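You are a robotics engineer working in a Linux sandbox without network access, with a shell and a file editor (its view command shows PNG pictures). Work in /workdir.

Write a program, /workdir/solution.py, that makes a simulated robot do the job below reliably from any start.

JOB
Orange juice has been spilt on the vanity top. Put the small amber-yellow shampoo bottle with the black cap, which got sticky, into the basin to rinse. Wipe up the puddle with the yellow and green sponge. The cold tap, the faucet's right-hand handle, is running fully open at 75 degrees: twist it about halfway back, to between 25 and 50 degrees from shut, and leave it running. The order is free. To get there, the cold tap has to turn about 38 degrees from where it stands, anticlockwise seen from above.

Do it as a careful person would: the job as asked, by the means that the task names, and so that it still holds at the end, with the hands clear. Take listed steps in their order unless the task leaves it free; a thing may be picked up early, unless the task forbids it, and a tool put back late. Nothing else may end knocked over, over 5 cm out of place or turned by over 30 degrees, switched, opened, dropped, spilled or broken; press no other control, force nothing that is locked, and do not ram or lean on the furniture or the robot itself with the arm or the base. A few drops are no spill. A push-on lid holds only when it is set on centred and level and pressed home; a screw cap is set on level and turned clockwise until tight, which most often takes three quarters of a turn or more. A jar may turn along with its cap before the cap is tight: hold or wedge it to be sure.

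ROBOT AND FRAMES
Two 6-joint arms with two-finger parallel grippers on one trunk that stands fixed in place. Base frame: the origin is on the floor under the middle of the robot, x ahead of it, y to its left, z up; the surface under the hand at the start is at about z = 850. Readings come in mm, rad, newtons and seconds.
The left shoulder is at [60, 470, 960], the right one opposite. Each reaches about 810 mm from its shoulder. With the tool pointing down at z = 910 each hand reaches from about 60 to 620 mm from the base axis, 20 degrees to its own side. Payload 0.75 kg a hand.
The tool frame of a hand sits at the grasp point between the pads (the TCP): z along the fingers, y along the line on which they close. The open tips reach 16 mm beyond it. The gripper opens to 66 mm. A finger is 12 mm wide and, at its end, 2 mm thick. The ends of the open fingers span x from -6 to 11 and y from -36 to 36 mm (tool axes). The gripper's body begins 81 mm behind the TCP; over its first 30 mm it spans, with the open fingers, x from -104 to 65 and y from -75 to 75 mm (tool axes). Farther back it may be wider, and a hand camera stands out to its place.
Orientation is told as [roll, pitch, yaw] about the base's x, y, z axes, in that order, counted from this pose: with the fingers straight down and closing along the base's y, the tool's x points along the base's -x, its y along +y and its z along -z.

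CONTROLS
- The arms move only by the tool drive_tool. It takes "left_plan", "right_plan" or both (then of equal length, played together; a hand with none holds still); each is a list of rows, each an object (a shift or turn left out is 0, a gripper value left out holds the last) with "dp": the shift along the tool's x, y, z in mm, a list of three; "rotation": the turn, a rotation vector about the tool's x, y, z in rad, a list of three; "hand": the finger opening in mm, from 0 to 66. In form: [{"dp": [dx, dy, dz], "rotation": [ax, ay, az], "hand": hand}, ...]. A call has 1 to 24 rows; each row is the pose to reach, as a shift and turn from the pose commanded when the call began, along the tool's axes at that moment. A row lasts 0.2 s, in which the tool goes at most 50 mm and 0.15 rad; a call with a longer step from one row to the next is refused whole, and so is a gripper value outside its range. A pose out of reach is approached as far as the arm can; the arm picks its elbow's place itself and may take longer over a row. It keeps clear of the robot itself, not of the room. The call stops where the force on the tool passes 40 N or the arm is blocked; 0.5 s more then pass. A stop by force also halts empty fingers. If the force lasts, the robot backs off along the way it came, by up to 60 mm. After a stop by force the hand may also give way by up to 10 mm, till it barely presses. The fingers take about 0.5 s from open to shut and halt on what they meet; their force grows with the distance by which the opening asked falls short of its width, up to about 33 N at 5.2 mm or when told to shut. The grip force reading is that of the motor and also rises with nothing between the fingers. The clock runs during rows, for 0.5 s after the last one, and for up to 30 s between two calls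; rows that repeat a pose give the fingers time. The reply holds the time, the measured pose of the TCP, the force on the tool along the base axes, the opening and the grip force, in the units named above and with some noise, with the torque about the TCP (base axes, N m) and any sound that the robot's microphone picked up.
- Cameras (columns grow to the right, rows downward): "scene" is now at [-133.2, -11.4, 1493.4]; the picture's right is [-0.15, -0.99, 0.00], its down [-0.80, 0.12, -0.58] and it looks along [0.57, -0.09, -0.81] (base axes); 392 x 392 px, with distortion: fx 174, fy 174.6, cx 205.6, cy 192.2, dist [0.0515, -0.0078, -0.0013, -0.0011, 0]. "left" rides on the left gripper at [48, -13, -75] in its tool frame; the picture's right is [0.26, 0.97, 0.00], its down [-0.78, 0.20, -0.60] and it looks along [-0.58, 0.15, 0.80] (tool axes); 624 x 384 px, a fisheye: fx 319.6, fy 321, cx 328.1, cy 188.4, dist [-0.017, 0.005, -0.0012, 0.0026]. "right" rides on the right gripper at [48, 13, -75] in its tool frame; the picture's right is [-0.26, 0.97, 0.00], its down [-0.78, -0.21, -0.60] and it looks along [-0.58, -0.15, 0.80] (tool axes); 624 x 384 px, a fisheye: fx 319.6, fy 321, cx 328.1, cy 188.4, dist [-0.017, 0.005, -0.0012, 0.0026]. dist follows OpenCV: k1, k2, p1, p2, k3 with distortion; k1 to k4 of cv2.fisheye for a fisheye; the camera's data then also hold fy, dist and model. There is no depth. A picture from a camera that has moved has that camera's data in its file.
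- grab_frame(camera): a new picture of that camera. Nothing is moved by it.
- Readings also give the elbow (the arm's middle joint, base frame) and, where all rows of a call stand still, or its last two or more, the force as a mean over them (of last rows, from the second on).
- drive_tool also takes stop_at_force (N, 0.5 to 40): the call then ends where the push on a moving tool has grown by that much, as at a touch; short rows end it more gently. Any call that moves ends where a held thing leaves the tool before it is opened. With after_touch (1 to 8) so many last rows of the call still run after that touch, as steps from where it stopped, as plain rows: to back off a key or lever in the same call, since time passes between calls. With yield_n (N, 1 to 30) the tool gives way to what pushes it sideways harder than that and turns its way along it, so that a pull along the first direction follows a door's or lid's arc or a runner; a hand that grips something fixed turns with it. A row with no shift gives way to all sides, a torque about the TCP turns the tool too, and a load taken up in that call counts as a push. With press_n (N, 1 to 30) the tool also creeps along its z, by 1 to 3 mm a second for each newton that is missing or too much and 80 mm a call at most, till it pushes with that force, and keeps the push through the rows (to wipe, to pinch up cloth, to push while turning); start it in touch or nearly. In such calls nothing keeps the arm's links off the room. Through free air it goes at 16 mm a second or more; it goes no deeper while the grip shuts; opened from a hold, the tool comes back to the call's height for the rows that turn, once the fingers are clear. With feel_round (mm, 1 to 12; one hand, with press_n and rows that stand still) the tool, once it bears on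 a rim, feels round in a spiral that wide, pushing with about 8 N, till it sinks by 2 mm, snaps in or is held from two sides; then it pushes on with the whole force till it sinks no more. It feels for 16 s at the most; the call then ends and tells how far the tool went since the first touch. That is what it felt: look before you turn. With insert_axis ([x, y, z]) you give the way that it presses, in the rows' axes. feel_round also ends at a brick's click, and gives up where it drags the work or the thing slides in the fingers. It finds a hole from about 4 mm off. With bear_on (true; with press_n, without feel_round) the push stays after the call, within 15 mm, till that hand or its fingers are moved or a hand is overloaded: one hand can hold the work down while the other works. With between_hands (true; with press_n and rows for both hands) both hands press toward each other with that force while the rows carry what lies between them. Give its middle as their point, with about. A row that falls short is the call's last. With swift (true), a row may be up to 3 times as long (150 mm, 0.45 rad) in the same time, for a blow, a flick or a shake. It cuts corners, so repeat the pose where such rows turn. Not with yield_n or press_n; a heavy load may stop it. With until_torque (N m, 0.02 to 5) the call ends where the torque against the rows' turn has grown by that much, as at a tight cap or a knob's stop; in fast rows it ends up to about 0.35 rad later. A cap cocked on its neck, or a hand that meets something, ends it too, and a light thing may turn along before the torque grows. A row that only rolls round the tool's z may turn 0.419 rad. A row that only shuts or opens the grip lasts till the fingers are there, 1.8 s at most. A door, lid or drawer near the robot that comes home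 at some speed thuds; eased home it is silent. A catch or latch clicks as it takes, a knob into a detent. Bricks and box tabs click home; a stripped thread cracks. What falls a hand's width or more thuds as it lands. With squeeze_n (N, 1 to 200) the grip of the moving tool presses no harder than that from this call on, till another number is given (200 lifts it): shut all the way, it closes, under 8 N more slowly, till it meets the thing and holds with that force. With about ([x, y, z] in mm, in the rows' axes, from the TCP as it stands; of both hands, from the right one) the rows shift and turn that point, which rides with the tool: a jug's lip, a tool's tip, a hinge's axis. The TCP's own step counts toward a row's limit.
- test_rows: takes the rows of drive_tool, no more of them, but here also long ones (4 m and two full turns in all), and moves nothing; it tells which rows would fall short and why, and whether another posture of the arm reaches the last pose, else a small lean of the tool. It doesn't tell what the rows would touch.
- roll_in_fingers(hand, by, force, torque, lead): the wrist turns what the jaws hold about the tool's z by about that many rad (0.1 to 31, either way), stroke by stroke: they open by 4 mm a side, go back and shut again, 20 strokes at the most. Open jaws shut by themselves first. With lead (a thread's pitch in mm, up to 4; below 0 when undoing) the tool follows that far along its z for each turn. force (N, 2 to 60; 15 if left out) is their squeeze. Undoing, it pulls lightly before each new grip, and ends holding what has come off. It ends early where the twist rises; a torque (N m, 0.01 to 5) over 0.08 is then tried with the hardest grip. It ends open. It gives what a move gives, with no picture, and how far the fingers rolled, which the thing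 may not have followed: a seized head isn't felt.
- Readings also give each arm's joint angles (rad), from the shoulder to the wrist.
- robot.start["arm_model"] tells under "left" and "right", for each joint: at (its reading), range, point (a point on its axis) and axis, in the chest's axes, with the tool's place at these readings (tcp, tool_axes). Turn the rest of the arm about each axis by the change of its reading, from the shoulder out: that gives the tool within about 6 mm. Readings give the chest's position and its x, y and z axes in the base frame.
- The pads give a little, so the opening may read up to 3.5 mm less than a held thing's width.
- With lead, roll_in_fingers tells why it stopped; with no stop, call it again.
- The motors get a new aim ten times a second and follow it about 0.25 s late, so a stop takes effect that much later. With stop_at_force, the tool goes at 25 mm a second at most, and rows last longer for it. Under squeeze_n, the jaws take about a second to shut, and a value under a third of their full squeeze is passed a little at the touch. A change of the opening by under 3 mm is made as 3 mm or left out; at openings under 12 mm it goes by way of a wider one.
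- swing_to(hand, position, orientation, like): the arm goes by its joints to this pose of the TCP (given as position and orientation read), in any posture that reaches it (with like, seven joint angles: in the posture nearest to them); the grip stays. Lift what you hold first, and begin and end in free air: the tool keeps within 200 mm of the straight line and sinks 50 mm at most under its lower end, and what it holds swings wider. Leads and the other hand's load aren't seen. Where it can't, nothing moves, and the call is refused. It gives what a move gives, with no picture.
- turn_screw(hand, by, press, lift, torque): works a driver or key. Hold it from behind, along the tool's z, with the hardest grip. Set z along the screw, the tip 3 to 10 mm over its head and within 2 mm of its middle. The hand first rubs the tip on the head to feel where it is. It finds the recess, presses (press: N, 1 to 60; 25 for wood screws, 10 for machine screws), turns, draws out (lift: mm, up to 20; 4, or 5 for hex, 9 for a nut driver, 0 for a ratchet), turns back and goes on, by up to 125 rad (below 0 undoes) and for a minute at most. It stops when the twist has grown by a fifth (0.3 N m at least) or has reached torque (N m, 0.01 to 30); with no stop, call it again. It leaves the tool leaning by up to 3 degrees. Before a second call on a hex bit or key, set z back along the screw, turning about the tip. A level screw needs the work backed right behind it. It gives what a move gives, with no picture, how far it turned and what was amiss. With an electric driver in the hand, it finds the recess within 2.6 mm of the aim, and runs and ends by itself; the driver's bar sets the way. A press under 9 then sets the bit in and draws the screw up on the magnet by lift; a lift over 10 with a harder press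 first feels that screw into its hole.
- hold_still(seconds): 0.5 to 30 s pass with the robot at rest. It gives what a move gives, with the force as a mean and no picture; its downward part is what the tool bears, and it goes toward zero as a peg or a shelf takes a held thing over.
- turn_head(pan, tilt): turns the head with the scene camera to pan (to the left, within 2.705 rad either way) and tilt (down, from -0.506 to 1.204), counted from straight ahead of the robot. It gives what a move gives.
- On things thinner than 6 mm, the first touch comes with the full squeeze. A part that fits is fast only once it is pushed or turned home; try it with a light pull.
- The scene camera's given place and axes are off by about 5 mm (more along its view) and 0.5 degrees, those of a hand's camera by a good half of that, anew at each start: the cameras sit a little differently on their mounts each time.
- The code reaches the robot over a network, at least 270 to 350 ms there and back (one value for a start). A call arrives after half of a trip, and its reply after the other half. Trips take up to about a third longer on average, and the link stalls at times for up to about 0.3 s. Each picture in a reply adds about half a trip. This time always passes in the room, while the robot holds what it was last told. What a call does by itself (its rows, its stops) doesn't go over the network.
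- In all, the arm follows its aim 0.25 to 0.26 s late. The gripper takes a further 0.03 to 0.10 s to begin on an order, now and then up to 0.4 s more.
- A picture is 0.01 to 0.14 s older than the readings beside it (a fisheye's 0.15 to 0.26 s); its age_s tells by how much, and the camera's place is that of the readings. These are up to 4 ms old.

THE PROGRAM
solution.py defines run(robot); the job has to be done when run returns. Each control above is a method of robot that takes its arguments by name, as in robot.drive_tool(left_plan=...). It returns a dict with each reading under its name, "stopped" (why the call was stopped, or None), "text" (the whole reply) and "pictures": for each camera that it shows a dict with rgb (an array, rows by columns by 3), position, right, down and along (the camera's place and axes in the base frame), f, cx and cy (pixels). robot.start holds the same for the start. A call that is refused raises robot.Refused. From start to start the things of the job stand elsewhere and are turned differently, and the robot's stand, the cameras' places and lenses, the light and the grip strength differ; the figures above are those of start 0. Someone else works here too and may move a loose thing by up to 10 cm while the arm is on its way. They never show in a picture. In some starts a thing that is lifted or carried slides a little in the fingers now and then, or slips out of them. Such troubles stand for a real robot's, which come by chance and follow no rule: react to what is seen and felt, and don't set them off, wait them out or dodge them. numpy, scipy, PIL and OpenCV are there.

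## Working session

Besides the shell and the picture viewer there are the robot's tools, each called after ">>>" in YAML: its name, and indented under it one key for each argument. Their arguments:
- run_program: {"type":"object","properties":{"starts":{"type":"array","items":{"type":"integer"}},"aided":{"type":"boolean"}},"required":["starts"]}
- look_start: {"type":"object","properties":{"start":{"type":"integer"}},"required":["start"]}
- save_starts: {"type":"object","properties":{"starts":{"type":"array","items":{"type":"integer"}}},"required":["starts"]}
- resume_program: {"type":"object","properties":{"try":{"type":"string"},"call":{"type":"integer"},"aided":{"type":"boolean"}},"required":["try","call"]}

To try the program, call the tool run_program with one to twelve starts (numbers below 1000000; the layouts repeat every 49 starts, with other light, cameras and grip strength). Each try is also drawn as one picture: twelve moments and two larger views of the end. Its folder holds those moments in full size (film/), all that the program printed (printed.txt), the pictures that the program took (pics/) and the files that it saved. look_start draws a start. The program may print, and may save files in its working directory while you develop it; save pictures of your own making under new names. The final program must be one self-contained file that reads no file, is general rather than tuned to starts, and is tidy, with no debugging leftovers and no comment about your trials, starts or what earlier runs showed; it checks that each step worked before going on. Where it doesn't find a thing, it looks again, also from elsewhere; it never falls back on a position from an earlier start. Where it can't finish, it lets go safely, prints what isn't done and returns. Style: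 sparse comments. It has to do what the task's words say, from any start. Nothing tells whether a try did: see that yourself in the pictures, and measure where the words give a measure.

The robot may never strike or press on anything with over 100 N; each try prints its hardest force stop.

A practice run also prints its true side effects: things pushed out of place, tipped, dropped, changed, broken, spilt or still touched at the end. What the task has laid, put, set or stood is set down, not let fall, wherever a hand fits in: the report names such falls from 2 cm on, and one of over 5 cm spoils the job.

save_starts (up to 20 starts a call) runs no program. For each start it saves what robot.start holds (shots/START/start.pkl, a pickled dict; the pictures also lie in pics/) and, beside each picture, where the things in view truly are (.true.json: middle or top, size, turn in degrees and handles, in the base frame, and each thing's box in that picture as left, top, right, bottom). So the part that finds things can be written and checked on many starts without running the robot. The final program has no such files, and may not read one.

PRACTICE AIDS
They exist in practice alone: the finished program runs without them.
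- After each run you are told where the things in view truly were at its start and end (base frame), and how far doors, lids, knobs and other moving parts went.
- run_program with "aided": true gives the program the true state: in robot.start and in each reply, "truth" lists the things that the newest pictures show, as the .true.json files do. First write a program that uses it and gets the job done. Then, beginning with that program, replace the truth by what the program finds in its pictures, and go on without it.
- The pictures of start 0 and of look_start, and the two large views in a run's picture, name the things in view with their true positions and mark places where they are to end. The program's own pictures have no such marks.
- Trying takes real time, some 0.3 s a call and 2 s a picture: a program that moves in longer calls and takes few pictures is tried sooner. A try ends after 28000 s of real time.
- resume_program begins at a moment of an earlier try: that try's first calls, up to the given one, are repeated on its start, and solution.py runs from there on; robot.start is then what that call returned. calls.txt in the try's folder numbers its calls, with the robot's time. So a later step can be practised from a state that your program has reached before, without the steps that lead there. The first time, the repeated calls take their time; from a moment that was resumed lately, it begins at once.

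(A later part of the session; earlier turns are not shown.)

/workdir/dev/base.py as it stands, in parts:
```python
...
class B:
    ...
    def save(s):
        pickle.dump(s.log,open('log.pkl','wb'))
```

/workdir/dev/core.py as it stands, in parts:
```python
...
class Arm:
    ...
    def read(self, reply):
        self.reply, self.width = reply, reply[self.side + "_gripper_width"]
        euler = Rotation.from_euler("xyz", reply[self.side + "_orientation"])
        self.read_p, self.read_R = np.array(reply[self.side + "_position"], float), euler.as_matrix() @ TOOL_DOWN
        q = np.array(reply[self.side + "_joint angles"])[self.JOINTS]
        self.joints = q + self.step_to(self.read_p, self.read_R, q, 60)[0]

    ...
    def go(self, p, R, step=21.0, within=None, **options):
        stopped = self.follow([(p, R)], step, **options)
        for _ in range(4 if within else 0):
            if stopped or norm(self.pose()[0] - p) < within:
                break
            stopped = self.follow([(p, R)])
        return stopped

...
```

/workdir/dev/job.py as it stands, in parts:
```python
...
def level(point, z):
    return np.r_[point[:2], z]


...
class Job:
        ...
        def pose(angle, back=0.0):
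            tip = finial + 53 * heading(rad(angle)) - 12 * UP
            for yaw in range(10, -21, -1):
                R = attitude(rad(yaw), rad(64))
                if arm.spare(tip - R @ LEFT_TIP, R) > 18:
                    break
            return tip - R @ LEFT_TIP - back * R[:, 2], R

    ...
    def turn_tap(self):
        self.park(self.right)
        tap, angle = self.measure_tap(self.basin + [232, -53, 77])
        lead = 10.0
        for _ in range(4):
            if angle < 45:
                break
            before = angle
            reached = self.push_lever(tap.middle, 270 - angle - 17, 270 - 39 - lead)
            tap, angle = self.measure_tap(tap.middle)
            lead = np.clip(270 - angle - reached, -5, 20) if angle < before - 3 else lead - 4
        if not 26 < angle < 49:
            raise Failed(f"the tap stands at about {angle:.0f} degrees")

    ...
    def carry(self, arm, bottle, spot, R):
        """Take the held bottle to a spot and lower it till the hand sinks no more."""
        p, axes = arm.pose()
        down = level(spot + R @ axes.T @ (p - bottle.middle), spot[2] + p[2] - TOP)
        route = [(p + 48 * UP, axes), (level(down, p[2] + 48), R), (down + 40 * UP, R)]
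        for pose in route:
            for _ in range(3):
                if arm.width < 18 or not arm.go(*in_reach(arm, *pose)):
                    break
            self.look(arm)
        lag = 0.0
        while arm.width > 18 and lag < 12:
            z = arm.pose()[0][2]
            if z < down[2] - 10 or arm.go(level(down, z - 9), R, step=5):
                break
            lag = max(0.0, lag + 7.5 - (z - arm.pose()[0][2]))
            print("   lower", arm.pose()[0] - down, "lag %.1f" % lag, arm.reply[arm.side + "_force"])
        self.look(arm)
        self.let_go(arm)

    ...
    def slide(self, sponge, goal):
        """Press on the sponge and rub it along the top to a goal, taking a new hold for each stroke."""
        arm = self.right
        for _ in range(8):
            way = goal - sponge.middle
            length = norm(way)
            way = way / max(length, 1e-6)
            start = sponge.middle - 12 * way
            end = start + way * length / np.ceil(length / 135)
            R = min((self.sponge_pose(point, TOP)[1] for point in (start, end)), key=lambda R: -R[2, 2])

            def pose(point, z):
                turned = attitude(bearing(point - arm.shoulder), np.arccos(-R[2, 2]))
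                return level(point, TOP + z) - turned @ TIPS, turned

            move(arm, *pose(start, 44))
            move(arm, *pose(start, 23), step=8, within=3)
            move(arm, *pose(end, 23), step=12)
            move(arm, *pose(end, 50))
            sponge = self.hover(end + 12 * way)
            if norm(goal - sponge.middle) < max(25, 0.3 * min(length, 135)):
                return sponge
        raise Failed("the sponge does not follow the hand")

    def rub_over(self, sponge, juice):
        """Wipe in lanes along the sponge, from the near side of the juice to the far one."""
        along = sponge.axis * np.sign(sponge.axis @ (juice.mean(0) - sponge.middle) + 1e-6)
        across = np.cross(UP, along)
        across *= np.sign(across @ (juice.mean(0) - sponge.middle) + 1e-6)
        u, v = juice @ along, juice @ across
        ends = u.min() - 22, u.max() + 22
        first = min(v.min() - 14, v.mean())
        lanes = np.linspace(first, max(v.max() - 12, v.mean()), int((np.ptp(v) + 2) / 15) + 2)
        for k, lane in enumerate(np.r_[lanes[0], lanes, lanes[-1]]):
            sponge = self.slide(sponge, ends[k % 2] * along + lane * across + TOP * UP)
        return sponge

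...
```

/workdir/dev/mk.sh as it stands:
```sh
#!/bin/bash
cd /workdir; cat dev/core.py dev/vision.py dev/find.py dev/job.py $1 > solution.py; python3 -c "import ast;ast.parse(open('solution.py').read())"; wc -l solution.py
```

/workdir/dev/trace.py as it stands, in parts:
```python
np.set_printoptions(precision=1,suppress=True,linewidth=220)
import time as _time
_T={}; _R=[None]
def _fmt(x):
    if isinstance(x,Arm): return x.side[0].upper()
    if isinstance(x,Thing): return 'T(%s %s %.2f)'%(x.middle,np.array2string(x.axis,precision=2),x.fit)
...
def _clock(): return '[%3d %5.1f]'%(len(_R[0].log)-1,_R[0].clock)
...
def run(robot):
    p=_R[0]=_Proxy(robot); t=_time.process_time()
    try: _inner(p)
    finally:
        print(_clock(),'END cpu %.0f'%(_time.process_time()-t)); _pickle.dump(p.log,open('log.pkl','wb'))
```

>>> run_program:
  starts: [3,18,2,17]
  aided: true

```text
start 3: the program ran to its end; ended at 338 s after 219 calls; force stops 0; side effects: none; picture: runs/019_start3/film.png
truly, at the start (base frame, mm): small shampoo bottle middle [363.0, -263.0, 893.0], turned -128.0 degrees; basin top [513.0, 270.0, 682.0], turned -90.0 degrees; sponge middle [348.0, -92.0, 866.0]; cold tap middle [720.0, 210.0, 915.0], turned to 75.0 degrees (shut 0.0, open 75.0); lid middle [363.0, -263.0, 932.0], turned -128.0 degrees; drain stopper middle [513.0, 270.0, 694.0], slid to 0.0 (shut 0.0, open 10.0); sanitiser pump middle [763.0, 62.0, 1059.0], slid to -0.0 (shut 0.0, open 13.0)
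truly, at the end (base frame, mm): small shampoo bottle middle [498.0, 314.0, 725.0], turned -135.0 degrees; basin top [513.0, 270.0, 682.0], turned -90.0 degrees; sponge middle [344.0, -95.0, 866.0]; cold tap middle [727.0, 198.0, 915.0], turned to 42.6 degrees (shut 0.0, open 75.0); lid middle [498.0, 314.0, 764.0], turned -135.0 degrees; drain stopper middle [513.0, 270.0, 694.0], slid to 0.0 (shut 0.0, open 10.0); hot tap middle [745.0, 354.0, 915.0], turned to 0.0 degrees (shut 0.0, open 75.0)
truly, parts that move: cold tap turns from 0 (shut) to 75 (open) degrees: 75 at the start, 42.6 to 75 on the way, 42.6 at the end; drain stopper slides from 0 (shut) to 10 (open) mm: 0 at the start, 0 to 0 on the way, 0 at the end; sanitiser pump slides from 0 (shut) to 13 (open) mm: -0 at the start, -0 to -0 on the way, -0 at the end; drain knob slides from 0 (shut) to 30 (open) mm: -0 at the start, -0 to -0 on the way, -0 at the end; hot tap turns from 0 (shut) to 75 (open) degrees: 0 at the start, 0 to 0 on the way, 0 at the end
 850. ]) -> T([ 412.4 -129.9  850. ] [ 0.76 -0.65  0.  ] 0.97) sponge={'centre': [408.0, -132.0, 866.0], 'top_z': 882.0}
[108 176.4] hover ([ 474.1 -159.5  850. ]) -> T([ 472.4 -166.3  850. ] [ 0.67 -0.75  0.  ] 0.95) sponge={'centre': [468.0, -169.0, 866.0], 'top_z': 882.0}
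[116 188.1] hover ([ 582.  -226.9  850. ]) -> T([ 579.1 -238.1  850. ] [ 0.5  -0.86  0.  ] 0.96) sponge={'centre': [575.0, -241.0, 866.0], 'top_z': 882.0}
[124 200.0] hover ([ 481.1 -148.3  850. ]) -> T([ 472.6 -150.   850. ] [ 0.7  -0.72  0.  ] 0.92) sponge={'centre': [468.0, -153.0, 866.0], 'top_z': 882.0}
[131 210.8] hover ([ 596.  -204.4  850. ]) -> T([ 596.7 -216.8  850. ] [ 0.55 -0.83  0.  ] 0.96) sponge={'centre': [592.0, -220.0, 866.0], 'top_z': 882.0}
[139 221.7] hover ([ 545.9 -171.3  850. ]) -> T([ 538.3 -167.4  850. ] [ 0.65 -0.76  0.  ] 0.96) sponge={'centre': [534.0, -170.0, 866.0], 'top_z': 882.0}
[147 232.6] hover ([ 495.2 -125.8  850. ]) -> T([ 485.1 -123.6  850. ] [ 0.73 -0.68  0.  ] 0.94) sponge={'centre': [481.0, -126.0, 866.0], 'top_z': 882.0}
[155 243.2] hover ([ 547.6 -152.8  850. ]) -> T([ 547.7 -162.1  850. ] [ 0.65 -0.76  0.  ] 0.96) sponge={'centre': [543.0, -165.0, 866.0], 'top_z': 882.0}
[163 254.6] hover ([ 610.1 -182.   850. ]) -> T([ 608.5 -192.4  850. ] [ 0.59 -0.81  0.  ] 0.96) sponge={'centre': [604.0, -196.0, 866.0], 'top_z': 882.0}
[170 265.6] hover ([ 509.2 -103.4  850. ]) -> T([ 499.1 -101.6  850. ] [ 0.76 -0.65  0.  ] 0.93) sponge={'centre': [495.0, -104.0, 866.0], 'top_z': 882.0}
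[178 276.5] hover ([ 561.6 -130.6  850. ]) -> T([ 561.4 -141.8  850. ] [ 0.68 -0.73  0.  ] 0.95) sponge={'centre': [557.0, -145.0, 866.0], 'top_z': 882.0}
[186 287.1] hover ([ 624.1 -159.6  850. ]) -> T([ 623.5 -171.2  850. ] [ 0.62 -0.78  0.  ] 0.96) sponge={'centre': [620.0, -174.0, 866.0], 'top_z': 882.0}
[194 299.2] hover ([516.2 -92.2 850. ]) -> T([508.1 -91.9 850. ] [ 0.77 -0.63  0.  ] 0.93) sponge={'centre': [504.0, -94.0, 866.0], 'top_z': 882.0}
[194 299.2] rub_over (T([352.5 -89.9 850. ] [ 0.85 -0.53  0.  ] 0.95) arr(4516, 3)~[ 555.  -149.3  850. ]) -> T([508.1 -91.9 850. ] [ 0.77 -0.63  0.  ] 0.93) 
[202 310.6] hover ([430.3 -90.9 850. ]) -> T([423.1 -92.5 850. ] [ 0.83 -0.56  0.  ] 0.94) sponge={'centre': [419.0, -95.0, 866.0], 'top_z': 882.0}
[210 321.1] hover ([352.5 -89.9 850. ]) -> T([348.2 -93.4 850. ] [ 0.9  -0.45  0.  ] 0.93) sponge={'centre': [344.0, -95.0, 866.0], 'top_z': 882.0}
[217 331.9]    juice ()
[217 331.9]    juice ()
[219 337.7] END cpu 24

start 18: the program ran to its end; ended at 330 s after 220 calls; force stops 0; side effects: none; picture: runs/019_start18/film.png
truly, at the start (base frame, mm): small shampoo bottle middle [410.0, -152.0, 893.0], turned -19.0 degrees; basin top [563.0, 270.0, 682.0], turned -90.0 degrees; sponge middle [629.0, -21.0, 866.0]; cold tap middle [770.0, 210.0, 915.0], turned to 75.0 degrees (shut 0.0, open 75.0); lid middle [410.0, -152.0, 932.0], turned -19.0 degrees; drain stopper middle [563.0, 270.0, 694.0], slid to 0.0 (shut 0.0, open 10.0)
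truly, at the end (base frame, mm): small shampoo bottle middle [546.0, 319.0, 725.0], turned -28.0 degrees; basin top [563.0, 270.0, 682.0], turned -90.0 degrees; sponge middle [620.0, -23.0, 866.0]; cold tap middle [781.0, 195.0, 915.0], turned to 33.1 degrees (shut 0.0, open 75.0); lid middle [546.0, 319.0, 764.0], turned -28.0 degrees; drain stopper middle [563.0, 270.0, 694.0], slid to 0.0 (shut 0.0, open 10.0)
truly, parts that move: cold tap turns from 0 (shut) to 75 (open) degrees: 75 at the start, 33.1 to 75 on the way, 33.1 at the end; drain stopper slides from 0 (shut) to 10 (open) mm: 0 at the start, 0 to 0 on the way, 0 at the end; sanitiser pump slides from 0 (shut) to 13 (open) mm: -0 at the start, -0 to -0 on the way, -0 at the end; drain knob slides from 0 (shut) to 30 (open) mm: -0 at the start, -0 to -0 on the way, -0 at the end; hot tap turns from 0 (shut) to 75 (open) degrees: 0 at the start, 0 to 0 on the way, 0 at the end
(m1 p[545.4 309.9 961.8] res[-0.2 -0.5  0.5])) -> T([549.7 310.2 727. ] [0. 0. 1.] 1.00) small ={'centre': [546.0, 319.0, 725.0], 'tilt': 0}
[118 178.0]    juice ()
[118 178.0]    juice (arr(4455, 3)~[ 601.4 -158.3  850. ])
[118 178.0]    juice (arr(4510, 3)~[ 601.6 -158.   850. ])
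[118 178.0]    juice ()
[118 178.0]    juice (arr(4512, 3)~[ 601.3 -158.   850. ])
[118 178.0]    juice (arr(3631, 3)~[ 595.5 -157.8  850. ])
[120 181.5]    juice (arr(4513, 3)~[ 601.4 -158.2  850. ])
[125 188.8] hover ([630.3 -27.6 850. ]) -> T([629.6 -28.4 850. ] [0.94 0.34 0.  ] 0.97) sponge={'centre': [629.0, -21.0, 866.0], 'top_z': 882.0}
[133 199.5] hover ([637.8 -84.7 850. ]) -> T([633.2 -95.2 850. ] [0.96 0.27 0.  ] 0.94) sponge={'centre': [633.0, -88.0, 866.0], 'top_z': 882.0}
[141 211.3] hover ([ 526.5 -124.5  850. ]) -> T([ 519.  -129.1  850. ] [0.94 0.34 0.  ] 0.86) sponge={'centre': [518.0, -123.0, 866.0], 'top_z': 882.0}
[148 222.4] hover ([642.8 -98.8 850. ]) -> T([ 636.6 -103.3  850. ] [0.96 0.28 0.  ] 0.91) sponge={'centre': [637.0, -96.0, 866.0], 'top_z': 882.0}
[156 234.1] hover ([ 536.6 -152.7  850. ]) -> T([ 530.3 -159.7  850. ] [0.95 0.3  0.  ] 0.84) sponge={'centre': [530.0, -154.0, 866.0], 'top_z': 882.0}
[164 246.1] hover ([ 652.9 -126.9  850. ]) -> T([ 643.9 -128.8  850. ] [0.97 0.25 0.  ] 0.87) sponge={'centre': [644.0, -122.0, 866.0], 'top_z': 882.0}
[172 257.8] hover ([ 546.6 -180.8  850. ]) -> T([ 539.3 -185.6  850. ] [0.97 0.25 0.  ] 0.84) sponge={'centre': [539.0, -180.0, 866.0], 'top_z': 882.0}
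[179 268.6] hover ([ 663. -155.  850.]) -> T([ 660.8 -159.1  850. ] [0.98 0.2  0.  ] 0.90) sponge={'centre': [661.0, -152.0, 866.0], 'top_z': 882.0}
[188 281.5] hover ([ 556.7 -208.9  850. ]) -> T([ 550.  -211.5  850. ] [0.98 0.22 0.  ] 0.85) sponge={'centre': [550.0, -205.0, 866.0], 'top_z': 882.0}
[195 292.2] hover ([ 668.  -169.1  850. ]) -> T([ 660.5 -170.7  850. ] [0.98 0.18 0.  ] 0.90) sponge={'centre': [661.0, -164.0, 866.0], 'top_z': 882.0}
[195 292.2] rub_over (T([629.6 -28.4 850. ] [0.94 0.34 0.  ] 0.97) arr(4513, 3)~[ 601.4 -158.2  850. ]) -> T([ 660.5 -170.7  850. ] [0.98 0.18 0.  ] 0.90) 
[203 303.1] hover ([645.  -99.6 850. ]) -> T([639.8 -98.1 850. ] [0.96 0.29 0.  ] 0.93) sponge={'centre': [640.0, -91.0, 866.0], 'top_z': 882.0}
[211 313.9] hover ([629.6 -28.4 850. ]) -> T([619.6 -30.2 850. ] [0.93 0.37 0.  ] 0.94) sponge={'centre': [620.0, -23.0, 866.0], 'top_z': 882.0}
[218 324.1]    juice ()
[218 324.1]    juice ()
[220 330.3] END cpu 21

start 2: the program ran to its end; ended at 322 s after 202 calls; force stops 0; side effects: none; picture: runs/019_start2/film.png
truly, at the start (base frame, mm): small shampoo bottle middle [329.0, -92.0, 893.0], turned -169.0 degrees; basin top [513.0, 220.0, 682.0], turned -90.0 degrees; sponge middle [420.0, -117.0, 866.0]; cold tap middle [720.0, 160.0, 915.0], turned to 75.0 degrees (shut 0.0, open 75.0); lid middle [329.0, -92.0, 932.0], turned -169.0 degrees
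truly, at the end (base frame, mm): small shampoo bottle middle [500.0, 272.0, 725.0], turned 166.0 degrees; basin top [513.0, 220.0, 682.0], turned -90.0 degrees; sponge middle [413.0, -118.0, 866.0]; cold tap middle [730.0, 146.0, 915.0], turned to 35.6 degrees (shut 0.0, open 75.0); lid middle [500.0, 272.0, 764.0], turned 166.0 degrees; drain stopper middle [513.0, 220.0, 694.0], slid to 0.0 (shut 0.0, open 10.0); hot tap middle [745.0, 304.0, 915.0], turned to 0.0 degrees (shut 0.0, open 75.0)
truly, parts that move: cold tap turns from 0 (shut) to 75 (open) degrees: 75 at the start, 35.6 to 75 on the way, 35.6 at the end; drain stopper slides from 0 (shut) to 10 (open) mm: 0 at the start, 0 to 0 on the way, 0 at the end; sanitiser pump slides from 0 (shut) to 13 (open) mm: -0 at the start, -0 to -0 on the way, -0 at the end; drain knob slides from 0 (shut) to 30 (open) mm: -0 at the start, -0 to -0 on the way, -0 at the end; hot tap turns from 0 (shut) to 75 (open) degrees: 0 at the start, 0 to 0 on the way, 0 at the end
e small ={'centre': [500.0, 272.0, 725.0], 'tilt': 0}
[111 174.2] bottle_in (view(m1 p[497.2 267.4 957.2] res[-0.5 -0.2 -0.3])) -> T([504.6 264.6 727. ] [0. 0. 1.] 1.00) small ={'centre': [500.0, 272.0, 725.0], 'tilt': 0}
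[113 181.2]    juice ()
[113 181.2]    juice (arr(4571, 3)~[ 553.9 -207.7  850. ])
[113 181.2]    juice (arr(4471, 3)~[ 554.3 -207.4  850. ])
[113 181.2]    juice ()
[113 181.2]    juice (arr(4496, 3)~[ 554. -208.  850.])
[113 181.2]    juice (arr(4269, 3)~[ 552.7 -208.6  850. ])
[115 184.7]    juice (arr(4486, 3)~[ 554.  -207.4  850. ])
[119 190.9] hover ([ 423.8 -115.5  850. ]) -> T([ 423.8 -122.4  850. ] [ 0.92 -0.4   0.  ] 0.93) sponge={'centre': [420.0, -117.0, 866.0], 'top_z': 882.0}
[126 201.5] hover ([ 517.9 -131.7  850. ]) -> T([ 514.4 -139.5  850. ] [ 0.86 -0.51  0.  ] 0.91) sponge={'centre': [511.0, -134.0, 866.0], 'top_z': 882.0}
[134 213.7] hover ([ 633.1 -182.3  850. ]) -> T([ 632.4 -191.5  850. ] [ 0.76 -0.65  0.  ] 0.94) sponge={'centre': [629.0, -186.0, 866.0], 'top_z': 882.0}
[142 225.9] hover ([ 512.7 -143.6  850. ]) -> T([ 506.3 -144.6  850. ] [ 0.86 -0.52  0.  ] 0.90) sponge={'centre': [503.0, -139.0, 866.0], 'top_z': 882.0}
[150 238.0] hover ([ 622.8 -206.   850. ]) -> T([ 621. -216.  850.] [ 0.74 -0.68  0.  ] 0.93) sponge={'centre': [618.0, -210.0, 866.0], 'top_z': 882.0}
[157 249.5] hover ([ 502.3 -167.2  850. ]) -> T([ 494.6 -169.3  850. ] [ 0.85 -0.53  0.  ] 0.87) sponge={'centre': [491.0, -164.0, 866.0], 'top_z': 882.0}
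[164 260.6] hover ([ 612.4 -229.7  850. ]) -> T([ 610.  -239.7  850. ] [ 0.73 -0.68  0.  ] 0.90) sponge={'centre': [607.0, -234.0, 866.0], 'top_z': 882.0}
[171 271.6] hover ([ 491.9 -190.9  850. ]) -> T([ 488.6 -191.   850. ] [ 0.84 -0.53  0.  ] 0.91) sponge={'centre': [485.0, -186.0, 866.0], 'top_z': 882.0}
[178 282.8] hover ([ 602.  -253.3  850. ]) -> T([ 597.4 -262.4  850. ] [ 0.72 -0.69  0.  ] 0.91) sponge={'centre': [594.0, -257.0, 866.0], 'top_z': 882.0}
[186 294.8] hover ([ 486.7 -202.8  850. ]) -> T([ 480.5 -205.3  850. ] [ 0.84 -0.54  0.  ] 0.87) sponge={'centre': [477.0, -200.0, 866.0], 'top_z': 882.0}
[186 294.8] rub_over (T([ 423.8 -122.4  850. ] [ 0.92 -0.4   0.  ] 0.93) arr(4486, 3)~[ 554.  -207.4  850. ]) -> T([ 480.5 -205.3  850. ] [ 0.84 -0.54  0.  ] 0.87) 
[193 305.3] hover ([ 423.8 -122.4  850. ]) -> T([ 416.4 -123.3  850. ] [ 0.94 -0.35  0.  ] 0.91) sponge={'centre': [413.0, -118.0, 866.0], 'top_z': 882.0}
[200 315.8]    juice ()
[200 315.8]    juice ()
[202 321.4] END cpu 23

start 17: the program ran to its end; ended at 374 s after 254 calls; force stops 0; side effects: none; picture: runs/019_start17/film.png
truly, at the start (base frame, mm): small shampoo bottle middle [492.0, -37.0, 893.0], turned -120.0 degrees; basin top [513.0, 270.0, 682.0], turned -90.0 degrees; sponge middle [371.0, -33.0, 866.0]; cold tap middle [720.0, 210.0, 915.0], turned to 75.0 degrees (shut 0.0, open 75.0); lid middle [492.0, -37.0, 932.0], turned -120.0 degrees; drain stopper middle [513.0, 270.0, 694.0], slid to 0.0 (shut 0.0, open 10.0); hot tap middle [745.0, 354.0, 915.0], turned to 0.0 degrees (shut 0.0, open 75.0); drain knob middle [774.0, 278.0, 930.0], slid to -0.0 (shut 0.0, open 30.0); sanitiser pump middle [763.0, 62.0, 1059.0], slid to -0.0 (shut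 0.0, open 13.0); hand sanitiser bottle middle [767.0, 61.0, 941.0], turned -98.0 degrees
truly, at the end (base frame, mm): small shampoo bottle middle [503.0, 318.0, 725.0], turned -134.0 degrees; basin top [513.0, 270.0, 682.0], turned -90.0 degrees; sponge middle [365.0, -36.0, 866.0]; cold tap middle [728.0, 197.0, 915.0], turned to 40.8 degrees (shut 0.0, open 75.0); lid middle [503.0, 318.0, 764.0], turned -134.0 degrees; drain stopper middle [513.0, 270.0, 694.0], slid to 0.0 (shut 0.0, open 10.0); hot tap middle [745.0, 354.0, 915.0], turned to 0.0 degrees (shut 0.0, open 75.0)
truly, parts that move: cold tap turns from 0 (shut) to 75 (open) degrees: 75 at the start, 40.8 to 75 on the way, 40.8 at the end; drain stopper slides from 0 (shut) to 10 (open) mm: 0 at the start, 0 to 0 on the way, 0 at the end; hot tap turns from 0 (shut) to 75 (open) degrees: 0 at the start, 0 to 0 on the way, 0 at the end; drain knob slides from 0 (shut) to 30 (open) mm: -0 at the start, -0 to -0 on the way, -0 at the end; sanitiser pump slides from 0 (shut) to 13 (open) mm: -0 at the start, -0 to -0 on the way, -0 at the end
-118.5  850. ]) -> T([ 472.4 -118.1  850. ] [ 0.34 -0.94  0.  ] 0.97) sponge={'centre': [470.0, -119.0, 866.0], 'top_z': 882.0}
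[145 221.6] hover ([ 520.  -169.6  850. ]) -> T([ 517.8 -181.3  850. ] [ 0.22 -0.98  0.  ] 0.95) sponge={'centre': [516.0, -183.0, 866.0], 'top_z': 882.0}
[152 231.3] hover ([ 567.7 -221.1  850. ]) -> T([ 565.8 -228.8  850. ] [ 0.11 -0.99  0.  ] 0.96) sponge={'centre': [564.0, -230.0, 866.0], 'top_z': 882.0}
[160 242.1] hover ([ 535.1 -166.4  850. ]) -> T([ 523.1 -161.9  850. ] [ 0.24 -0.97  0.  ] 0.97) sponge={'centre': [521.0, -163.0, 866.0], 'top_z': 882.0}
[168 252.8] hover ([ 504.3 -104.1  850. ]) -> T([ 494.7 -100.1  850. ] [ 0.35 -0.94  0.  ] 0.97) sponge={'centre': [492.0, -101.0, 866.0], 'top_z': 882.0}
[176 263.4] hover ([ 541.9 -153.4  850. ]) -> T([ 542.  -163.8  850. ] [ 0.22 -0.98  0.  ] 0.95) sponge={'centre': [540.0, -165.0, 866.0], 'top_z': 882.0}
[184 274.4] hover ([ 589.1 -206.7  850. ]) -> T([ 590.3 -218.8  850. ] [ 0.11 -0.99  0.  ] 0.96) sponge={'centre': [589.0, -220.0, 866.0], 'top_z': 882.0}
[192 285.2] hover ([ 558.  -154.2  850. ]) -> T([ 547.2 -149.6  850. ] [ 0.24 -0.97  0.  ] 0.96) sponge={'centre': [545.0, -151.0, 866.0], 'top_z': 882.0}
[200 295.9] hover ([525.8 -89.7 850. ]) -> T([512.6 -88.8 850. ] [ 0.35 -0.94  0.  ] 0.98) sponge={'centre': [510.0, -90.0, 866.0], 'top_z': 882.0}
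[208 306.6] hover ([ 561.5 -140.5  850. ]) -> T([ 558.5 -148.5  850. ] [ 0.23 -0.97  0.  ] 0.95) sponge={'centre': [556.0, -150.0, 866.0], 'top_z': 882.0}
[215 316.4] hover ([ 610.5 -192.3  850. ]) -> T([ 606.6 -200.   850. ] [ 0.11 -0.99  0.  ] 0.96) sponge={'centre': [605.0, -201.0, 866.0], 'top_z': 882.0}
[223 327.2] hover ([ 571.5 -141.2  850. ]) -> T([ 563.2 -136.4  850. ] [ 0.24 -0.97  0.  ] 0.97) sponge={'centre': [561.0, -138.0, 866.0], 'top_z': 882.0}
[231 337.8] hover ([536.5 -82.4 850. ]) -> T([528.9 -81.9 850. ] [ 0.33 -0.94  0.  ] 0.98) sponge={'centre': [527.0, -83.0, 866.0], 'top_z': 882.0}
[231 337.8] rub_over (T([374.1 -31.9 850. ] [ 0.56 -0.83  0.  ] 0.97) arr(4545, 3)~[ 552.9 -150.7  850. ]) -> T([528.9 -81.9 850. ] [ 0.33 -0.94  0.  ] 0.98) 
[238 347.7] hover ([451.5 -56.9 850. ]) -> T([441.5 -56.1 850. ] [ 0.45 -0.89  0.  ] 0.97) sponge={'centre': [439.0, -57.0, 866.0], 'top_z': 882.0}
[245 357.3] hover ([374.1 -31.9 850. ]) -> T([368.1 -34.6 850. ] [ 0.56 -0.83  0.  ] 0.96) sponge={'centre': [365.0, -36.0, 866.0], 'top_z': 882.0}
[252 368.4]    juice ()
[252 368.4]    juice ()
[254 373.9] END cpu 26
```

```bash
cd /workdir; for r in 3 18 2 17; do echo "== $r"; grep -E "measure_tap|push_lever|STOP|lower|inhand|pick|carry|handover|Not done|unmatched" runs/019_start$r/printed.txt | sed -E 's/small =//; s/cold t=//; s/.centre.: //' | cut -c1-170; done
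```

```text
== 3
[ 15  22.9] measure_tap ([740. 211. 927.]) -> (T([743.  217.5 927. ] [-0.97 -0.25  0.  ] 0.55) 75.5) {[720.0, 210.0, 915.0], 'now': 75.0}
[ 27  41.1] push_lever ([743.  217.5 927. ] 177.5 221.0) -> 221.3 
[ 34  50.9] measure_tap ([743.  217.5 927. ]) -> (T([741.8 219.1 928. ] [-0.68 -0.73  0.  ] 0.49) 43.0) {[727.0, 198.0, 915.0], 'now': 42.6}
[ 37  58.0] handover_spot () -> [313.  79. 850.] 
[ 41  66.6] pick (R T([ 369.6 -259.9  894. ] [0. 0. 1.] 0.84) 20) -> (T([ 368.7 -260.4  894. ] [0. 0. 1.] 0.91) True) {[363.0, -264.0, 893.0], 'tilt': 0}
[ 43  68.0]    inhand right w 29.9 tool [11.   1.   1.7] {[362.0, -263.0, 939.0], 'tilt': 1}
[ 45  73.1]    inhand right w 29.9 tool [8.2 3.6 2.5] {[311.0, 76.0, 933.0], 'tilt': 1}
[ 47  75.0]    inhand right w 29.9 tool [7.5 3.6 2.3] {[309.0, 78.0, 928.0], 'tilt': 1}
   lower [-1.2 -0.2 26.1] lag 0.0 [10.9, 24.5, 1.0]
   lower [ 1.1 -2.3 15. ] lag 0.0 [3.0, 8.5, 1.8]
   lower [ 0.4 -1.2 13.2] lag 5.7 [-5.9, -14.4, 0.5]
   lower [0.  1.6 5.8] lag 5.8 [-1.7, -4.7, 2.5]
   lower [1.2 2.  3.8] lag 11.3 [2.9, 4.7, 9.0]
   lower [1.6 2.7 3.3] lag 18.3 [7.5, 15.7, 16.1]
[ 54  83.4]    inhand right w 30.0 tool [7.  2.9 2.3] {[312.0, 80.0, 893.0], 'tilt': 0}
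[ 57  89.0] carry (R T([ 368.7 -260.4  894. ] [0. 0. 1.] 0.91) [313.  79. 850.] R(yaw65 lean20)) -> None {[312.0, 80.0, 893.0], 'tilt': 0}
[ 65 106.9] pick (L T([316.1  82.3 894. ] [0. 0. 1.] 0.91) 0) -> (T([316.6  80.  894. ] [0. 0. 1.] 0.80) True) {[311.0, 79.0, 893.0], 'tilt': 0}
[ 67 108.4]    inhand left w 30.2 tool [ 7.1 -4.4  3.5] {[310.0, 81.0, 935.0], 'tilt': 1}
[ 69 113.1]    inhand left w 30.0 tool [ 6.8 -2.1  4.4] {[500.0, 316.0, 938.0], 'tilt': 1}
[ 71 116.6]    inhand left w 30.0 tool [ 5.3 -2.5  5.3] {[504.0, 313.0, 764.0], 'tilt': 1}
[ 71 116.6]    unmatched view left [506.5 307.7 769.3]
   lower [ 0.  -0.9 31.4] lag 0.0 [4.9, -0.8, 4.0]
   lower [-0.1  0.4 23.1] lag 0.0 [-5.3, 0.9, 4.1]
   lower [-1.9  0.2 13. ] lag 0.0 [-12.4, 3.9, 5.8]
   lower [-1.1  0.   3.8] lag 0.0 [-13.6, 4.6, 4.2]
   lower [ 3.5 -1.9  1.6] lag 5.2 [-15.5, 5.0, 14.1]
   lower [ 4.4 -2.  -2.6] lag 8.6 [8.3, -4.2, 13.2]
   lower [ 2.2 -0.9 -9.2] lag 9.5 [9.6, -3.7, 15.5]
   lower [ -0.1   0.3 -16.8] lag 9.3 [-12.8, 5.5, 19.1]
[ 80 127.2]    inhand left w 30.2 tool [  4.4  -3.9 -13.9] {[499.0, 314.0, 725.0], 'tilt': 0}
[ 80 127.2]    unmatched view left [502.9 309.7 711.1]
[ 84 139.7] carry (L T([316.6  80.  894. ] [0. 0. 1.] 0.80) [503. 314. 682.] R(yaw-90 lean0)) -> None {[498.0, 314.0, 725.0], 'tilt': 0}
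== 18
[ 15  22.3] measure_tap ([788. 207. 927.]) -> (T([788.9 209.3 930. ] [-0.96 -0.28  0.  ] 0.50) 73.5) {[770.0, 210.0, 915.0], 'now': 75.0}
[ 22  30.7]    unmatched view left [693.8 175.8 938.8]
[ 34  47.1] push_lever ([788.9 209.3 930. ] 179.5 221.0) -> 219.8 
[ 41  56.2] measure_tap ([788.9 209.3 930. ]) -> (T([792.6 207.4 928. ] [-0.79 -0.61  0.  ] 0.53) 52.5) {[775.0, 200.0, 915.0], 'now': 49.9}
[ 55  74.8] push_lever ([792.6 207.4 928. ] 200.5 233.3) -> 232.6 
[ 62  83.6] measure_tap ([792.6 207.4 928. ]) -> (T([787.2 205.5 929. ] [-0.57 -0.82  0.  ] 0.35) 35.0) {[781.0, 195.0, 915.0], 'now': 33.1}
[ 65  91.7] handover_spot () -> [361.  80. 850.] 
[ 69 100.3] pick (R T([ 412.8 -157.4  894. ] [0. 0. 1.] 0.84) 22) -> (T([ 411.5 -157.   894. ] [0. 0. 1.] 0.88) True) {[409.0, -151.0, 893.0], 'tilt': 0}
[ 71 101.7]    inhand right w 30.5 tool [4.  5.1 5.1] {[408.0, -151.0, 936.0], 'tilt': 1}
[ 73 105.7]    inhand right w 30.5 tool [2.7 4.2 5.9] {[357.0, 85.0, 944.0], 'tilt': 1}
[ 75 107.6]    inhand right w 30.5 tool [3.8 4.8 6.2] {[358.0, 87.0, 933.0], 'tilt': 0}
   lower [ 1.1 -1.8 20.9] lag 0.0 [17.2, 30.8, 1.6]
   lower [ 1.2  0.  14.7] lag 1.3 [16.9, 28.9, 0.2]
   lower [-1.4  0.1  4.1] lag 0.0 [6.7, 10.1, 0.0]
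   lower [ 0.3 -0.5  4.2] lag 7.5 [0.3, 0.5, 3.4]
   lower [0.8 0.6 1.1] lag 12.0 [-3.1, -8.0, 3.4]
   lower [1.5 2.1 1.1] lag 19.5 [-4.4, -10.9, 7.1]
[ 82 116.0]    inhand right w 30.5 tool [3.1 4.9 6.2] {[358.0, 88.0, 893.0], 'tilt': 1}
[ 85 121.4] carry (R T([ 411.5 -157.   894. ] [0. 0. 1.] 0.88) [361.  80. 850.] R(yaw62 lean22)) -> None {[358.0, 87.0, 893.0], 'tilt': 0}
[ 96 142.2] pick (L T([361.1  81.8 894. ] [0. 0. 1.] 0.91) 0) -> (T([362.1  80.  894. ] [0. 0. 1.] 0.85) True) {[358.0, 87.0, 893.0], 'tilt': 0}
[ 98 143.7]    inhand left w 30.8 tool [9.4 0.7 1.2] {[359.0, 87.0, 936.0], 'tilt': 1}
[100 148.4]    inhand left w 30.8 tool [10.8 -3.6  2.2] {[545.0, 320.0, 944.0], 'tilt': 1}
[102 151.9]    inhand left w 30.8 tool [10.9 -3.8  2.1] {[548.0, 315.0, 764.0], 'tilt': 1}
[102 151.9]    unmatched view left [551.9 304.1 766.2]
   lower [ 0.7  1.9 31.4] lag 0.0 [2.6, -0.8, 4.5]
   lower [-3.  -1.9 22. ] lag 0.0 [-17.4, 5.6, 5.7]
   lower [ 4.   0.7 14.3] lag 0.0 [-6.0, 1.4, 4.1]
   lower [-0.  -1.5  4.9] lag 0.0 [-0.8, 0.6, 4.7]
   lower [ 0.9 -1.1 -0.7] lag 1.9 [0.3, -0.4, 7.9]
   lower [ 3.4 -1.2 -1.8] lag 8.3 [-18.1, 4.7, 14.5]
   lower [ 2.8 -0.3 -8. ] lag 9.5 [-2.7, 0.4, 14.3]
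   lower [ -0.8   1.5 -19.5] lag 5.6 [-9.4, 3.9, 14.9]
[111 162.5]    inhand left w 31.0 tool [  9.1  -4.5 -17.2] {[546.0, 319.0, 725.0], 'tilt': 0}
[111 162.5]    unmatched view left [550.5 310.  707.7]
[115 171.2] carry (L T([362.1  80.  894. ] [0. 0. 1.] 0.85) [551. 310. 682.] R(yaw-90 lean0)) -> None {[546.0, 319.0, 725.0], 'tilt': 0}
== 2
[ 15  23.9] measure_tap ([744. 163. 927.]) -> (T([741.4 160.4 929. ] [-0.97 -0.23  0.  ] 0.56) 76.5) {[720.0, 160.0, 915.0], 'now': 75.0}
[ 28  43.3] push_lever ([741.4 160.4 929. ] 176.5 221.0) -> 220.3 
[ 35  53.1] measure_tap ([741.4 160.4 929. ]) -> (T([747.2 159.2 926. ] [-0.75 -0.66  0.  ] 0.47) 49.0) {[726.0, 149.0, 915.0], 'now': 47.9}
[ 46  70.0] push_lever ([747.2 159.2 926. ] 204.0 230.3) -> 227.3 
[ 53  80.0] measure_tap ([747.2 159.2 926. ]) -> (T([743.2 160.8 928. ] [-0.55 -0.83  0.  ] 0.45) 33.5) {[730.0, 146.0, 915.0], 'now': 35.6}
[ 56  88.5] handover_spot () -> [317.  76. 850.] 
[ 60  97.8] pick (R T([334.5 -96.6 894. ] [0. 0. 1.] 0.92) 20) -> (T([334.2 -96.  894. ] [0. 0. 1.] 0.95) True) {[328.0, -92.0, 893.0], 'tilt': 0}
[ 62  99.3]    inhand right w 29.6 tool [5.  6.2 1.8] {[327.0, -93.0, 937.0], 'tilt': 1}
[ 64 102.9]    inhand right w 29.6 tool [3.9 5.2 2. ] {[311.0, 79.0, 944.0], 'tilt': 0}
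[ 66 105.0]    inhand right w 29.6 tool [4.4 6.2 3.2] {[311.0, 81.0, 933.0], 'tilt': 0}
   lower [-0.9  1.3 31.4] lag 0.0 [1.7, 3.3, 4.2]
   lower [-0.3 -0.2 22.5] lag 0.0 [1.6, 3.2, 6.0]
   lower [ 0.1 -0.5 12.1] lag 0.0 [1.7, 3.3, 5.5]
   lower [1.  0.5 3.8] lag 0.0 [2.7, 3.6, 5.7]
   lower [ 1.4  1.4 -3.7] lag 0.0 [8.5, 14.5, 10.1]
   lower [ 1.3  1.2 -6.3] lag 4.9 [8.0, 14.6, 11.6]
   lower [ 1.2  1.  -7.4] lag 11.3 [-3.2, -8.3, 9.8]
   lower [  0.3   0.  -13. ] lag 13.2 [6.9, 10.8, 15.4]
[ 75 116.5]    inhand right w 30.0 tool [-0.6  5.5 -9. ] {[312.0, 81.0, 893.0], 'tilt': 0}
[ 79 123.2] carry (R T([334.2 -96.  894. ] [0. 0. 1.] 0.95) [317.  76. 850.] R(yaw65 lean20)) -> None {[312.0, 81.0, 893.0], 'tilt': 0}
[ 91 145.6] pick (L T([316.3  76.6 894. ] [0. 0. 1.] 0.92) 0) -> (T([316.2  73.7 894. ] [0. 0. 1.] 0.80) True) {[310.0, 79.0, 893.0], 'tilt': 0}
[ 93 147.0]    inhand left w 30.4 tool [10.5 -0.9  0.9] {[309.0, 81.0, 936.0], 'tilt': 1}
[ 95 151.4]    inhand left w 30.4 tool [ 9.5 -3.5  0.6] {[502.0, 274.0, 943.0], 'tilt': 1}
[ 97 155.0]    inhand left w 30.4 tool [ 9.1 -4.5  0.5] {[503.0, 271.0, 768.0], 'tilt': 1}
[ 97 155.0]    unmatched view left [507.5 261.9 768.6]
   lower [ 0.5  1.3 31.1] lag 0.0 [-1.3, -0.1, 4.9]
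   lower [-1.6  0.9 21.8] lag 0.0 [-11.0, 5.5, 5.0]
   lower [-0.5 -0.9 12.9] lag 0.0 [-15.3, 8.6, 5.3]
   lower [ 1.4 -0.5  5.4] lag 0.0 [-11.4, 5.2, 4.9]
   lower [ 2.5 -0.4 -0.9] lag 1.2 [-17.0, 7.8, 9.3]
   lower [ 4.1 -1.3 -4.2] lag 5.4 [-17.1, 9.1, 14.8]
   lower [ 2.7 -1.3 -9.3] lag 7.8 [6.6, -3.0, 15.1]
   lower [  1.4  -0.3 -17. ] lag 7.6 [8.6, -3.6, 16.1]
[106 166.1]    inhand left w 30.0 tool [  8.4  -5.2 -15.9] {[502.0, 272.0, 725.0], 'tilt': 0}
[106 166.1]    unmatched view left [507.3 263.6 709.1]
[110 174.2] carry (L T([316.2  73.7 894. ] [0. 0. 1.] 0.80) [507. 266. 682.] R(yaw-90 lean0)) -> None {[500.0, 272.0, 725.0], 'tilt': 0}
== 17
[ 15  23.2] measure_tap ([744. 215. 927.]) -> (T([747.7 215.9 925. ] [-0.97 -0.24  0.  ] 0.53) 76.0) {[720.0, 210.0, 915.0], 'now': 75.0}
[ 33  47.4] push_lever ([747.7 215.9 925. ] 177.0 221.0) -> 220.5 
[ 40  57.2] measure_tap ([747.7 215.9 925. ]) -> (T([743.7 217.5 927. ] [-0.65 -0.76  0.  ] 0.49) 40.5) {[728.0, 197.0, 915.0], 'now': 40.8}
[ 43  65.9] handover_spot () -> [317.  78. 850.] 
[ 47  74.6] pick (R T([495.6 -35.5 894. ] [0. 0. 1.] 0.88) 20) -> (T([494.6 -35.8 894. ] [0. 0. 1.] 0.92) True) {[491.0, -36.0, 893.0], 'tilt': 0}
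[ 49  76.0]    inhand right w 29.7 tool [8.2 1.1 3. ] {[489.0, -37.0, 927.0], 'tilt': 2}
[ 51  79.8]    inhand right w 29.7 tool [8.4 2.  3.1] {[315.0, 77.0, 952.0], 'tilt': 1}
[ 53  81.6]    inhand right w 29.7 tool [8.5 2.9 2.9] {[313.0, 80.0, 937.0], 'tilt': 1}
   lower [-0.  -0.  35.1] lag 0.0 [1.9, 4.6, 5.3]
   lower [ 1.2 -0.2 26.4] lag 0.0 [2.3, 4.3, 5.1]
   lower [-0.   0.6 16.3] lag 0.0 [1.2, 3.6, 5.2]
   lower [-0.5 -0.5  6.8] lag 0.0 [1.5, 2.7, 4.9]
   lower [-0.5  0.5  0. ] lag 0.7 [1.6, 4.8, 6.7]
   lower [1.2 3.1 0.1] lag 8.3 [1.7, 5.1, 13.7]
   lower [1.3 3.2 0.1] lag 15.8 [5.4, 16.4, 18.6]
[ 61  91.0]    inhand right w 29.7 tool [7.9 2.8 2.8] {[314.0, 82.0, 893.0], 'tilt': 0}
[ 64  96.5] carry (R T([494.6 -35.8 894. ] [0. 0. 1.] 0.92) [317.  78. 850.] R(yaw65 lean20)) -> None {[314.0, 82.0, 893.0], 'tilt': 0}
[ 73 115.5] pick (L T([317.7  84.  894. ] [0. 0. 1.] 0.90) 0) -> (T([318.6  81.3 894. ] [0. 0. 1.] 0.79) True) {[314.0, 82.0, 893.0], 'tilt': 0}
[ 75 116.9]    inhand left w 30.4 tool [ 3.5 -3.4  4.6] {[314.0, 82.0, 935.0], 'tilt': 1}
[ 77 121.5]    inhand left w 30.4 tool [ 3.5 -2.8  5.4] {[503.0, 321.0, 941.0], 'tilt': 1}
[ 79 125.1]    inhand left w 30.4 tool [ 2.3 -4.2  7.1] {[504.0, 313.0, 766.0], 'tilt': 0}
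[ 79 125.1]    unmatched view left [508.2 310.8 773.1]
   lower [ 1.8  1.8 33.8] lag 0.0 [5.1, -2.4, 4.9]
   lower [-4.3  0.  22. ] lag 0.0 [-11.4, 4.3, 5.5]
   lower [ 1.5  0.6 13.8] lag 0.0 [-15.4, 5.4, 5.9]
   lower [ 0.7 -0.8  4.8] lag 0.0 [-15.7, 6.5, 5.3]
   lower [ 4.  -1.8  1.5] lag 4.1 [-15.6, 6.2, 9.4]
   lower [ 5.3 -2.8 -1.6] lag 8.6 [1.1, -0.3, 13.5]
   lower [ 4.4 -2.3 -4.1] lag 13.5 [9.0, -4.7, 18.2]
[ 87 135.0]    inhand left w 30.0 tool [ 2.1 -3.2  0.1] {[508.0, 317.0, 725.0], 'tilt': 1}
[ 87 135.0]    unmatched view left [511.2 314.8 725.2]
[ 91 142.8] carry (L T([318.6  81.3 894. ] [0. 0. 1.] 0.79) [507. 318. 682.] R(yaw-90 lean0)) -> None {[503.0, 318.0, 725.0], 'tilt': 0}
```

```bash
cd /workdir; cat > dev/endpics.py <<'E'
import sys,glob,numpy as np
from PIL import Image,ImageDraw
T=[]
for r in sys.argv[1:]:
    fs=sorted(glob.glob(f'runs/{r}/pics/*_right.png'))
    i=Image.open(fs[-2]).convert('RGB').rotate(180).crop((150,70,470,350)); ImageDraw.Draw(i).text((3,3),r,fill=(255,255,0)); T.append(np.array(i))
n=min(4,len(T)); T+=[T[0]*0]*(-len(T)%n)
Image.fromarray(np.vstack([np.hstack(T[i:i+n]) for i in range(0,len(T),n)])).save('/tmp/m.png')
E
python3 dev/endpics.py 018_start0 019_start3 019_start18 019_start2 019_start17
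```

```text
(no output)
```

View /tmp/m.png

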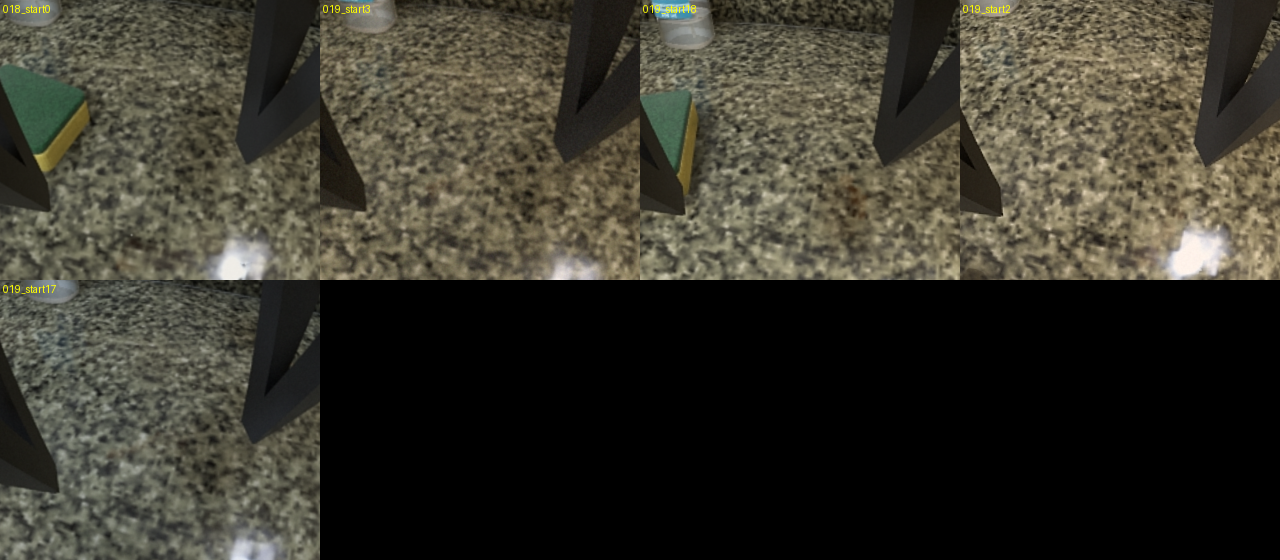

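```bash
cd /workdir; python3 - <<'E'
s=open('dev/job.py').read()
s=s.replace("lead = 10.0","lead = 5.0").replace("if z < down[2] - 10 or arm.go(level(down, z - 9), R, step=5):","if z < down[2] - 2 or arm.go(level(down, z - 8), R, step=5):")
s=s.replace("lag + 7.5 - (z","lag + 7 - (z").replace("int((np.ptp(v) + 2) / 15) + 2","int(np.ptp(v) / 12) + 2")
s=s.replace('''            print("   lower", arm.pose()[0] - down, "lag %.1f" % lag, arm.reply[arm.side + "_force"])\n''','')
s=s.replace("length / np.ceil(length / 135)","length / np.ceil(length / 145)")
open('dev/job.py','w').write(s)
s=open('dev/trace.py').read()
s=s.replace("print(","_p(").replace("import time as _time\n","import time as _time\n_F=open('trace.txt','w')\ndef _p(*a): print(*a,file=_F,flush=True)\n")
s=s.replace("_p(_clock(),'END cpu","print(_clock(),'END cpu")
open('dev/trace.py','w').write(s)
E
dev/mk.sh dev/trace.py
```

```text
995 solution.py
```

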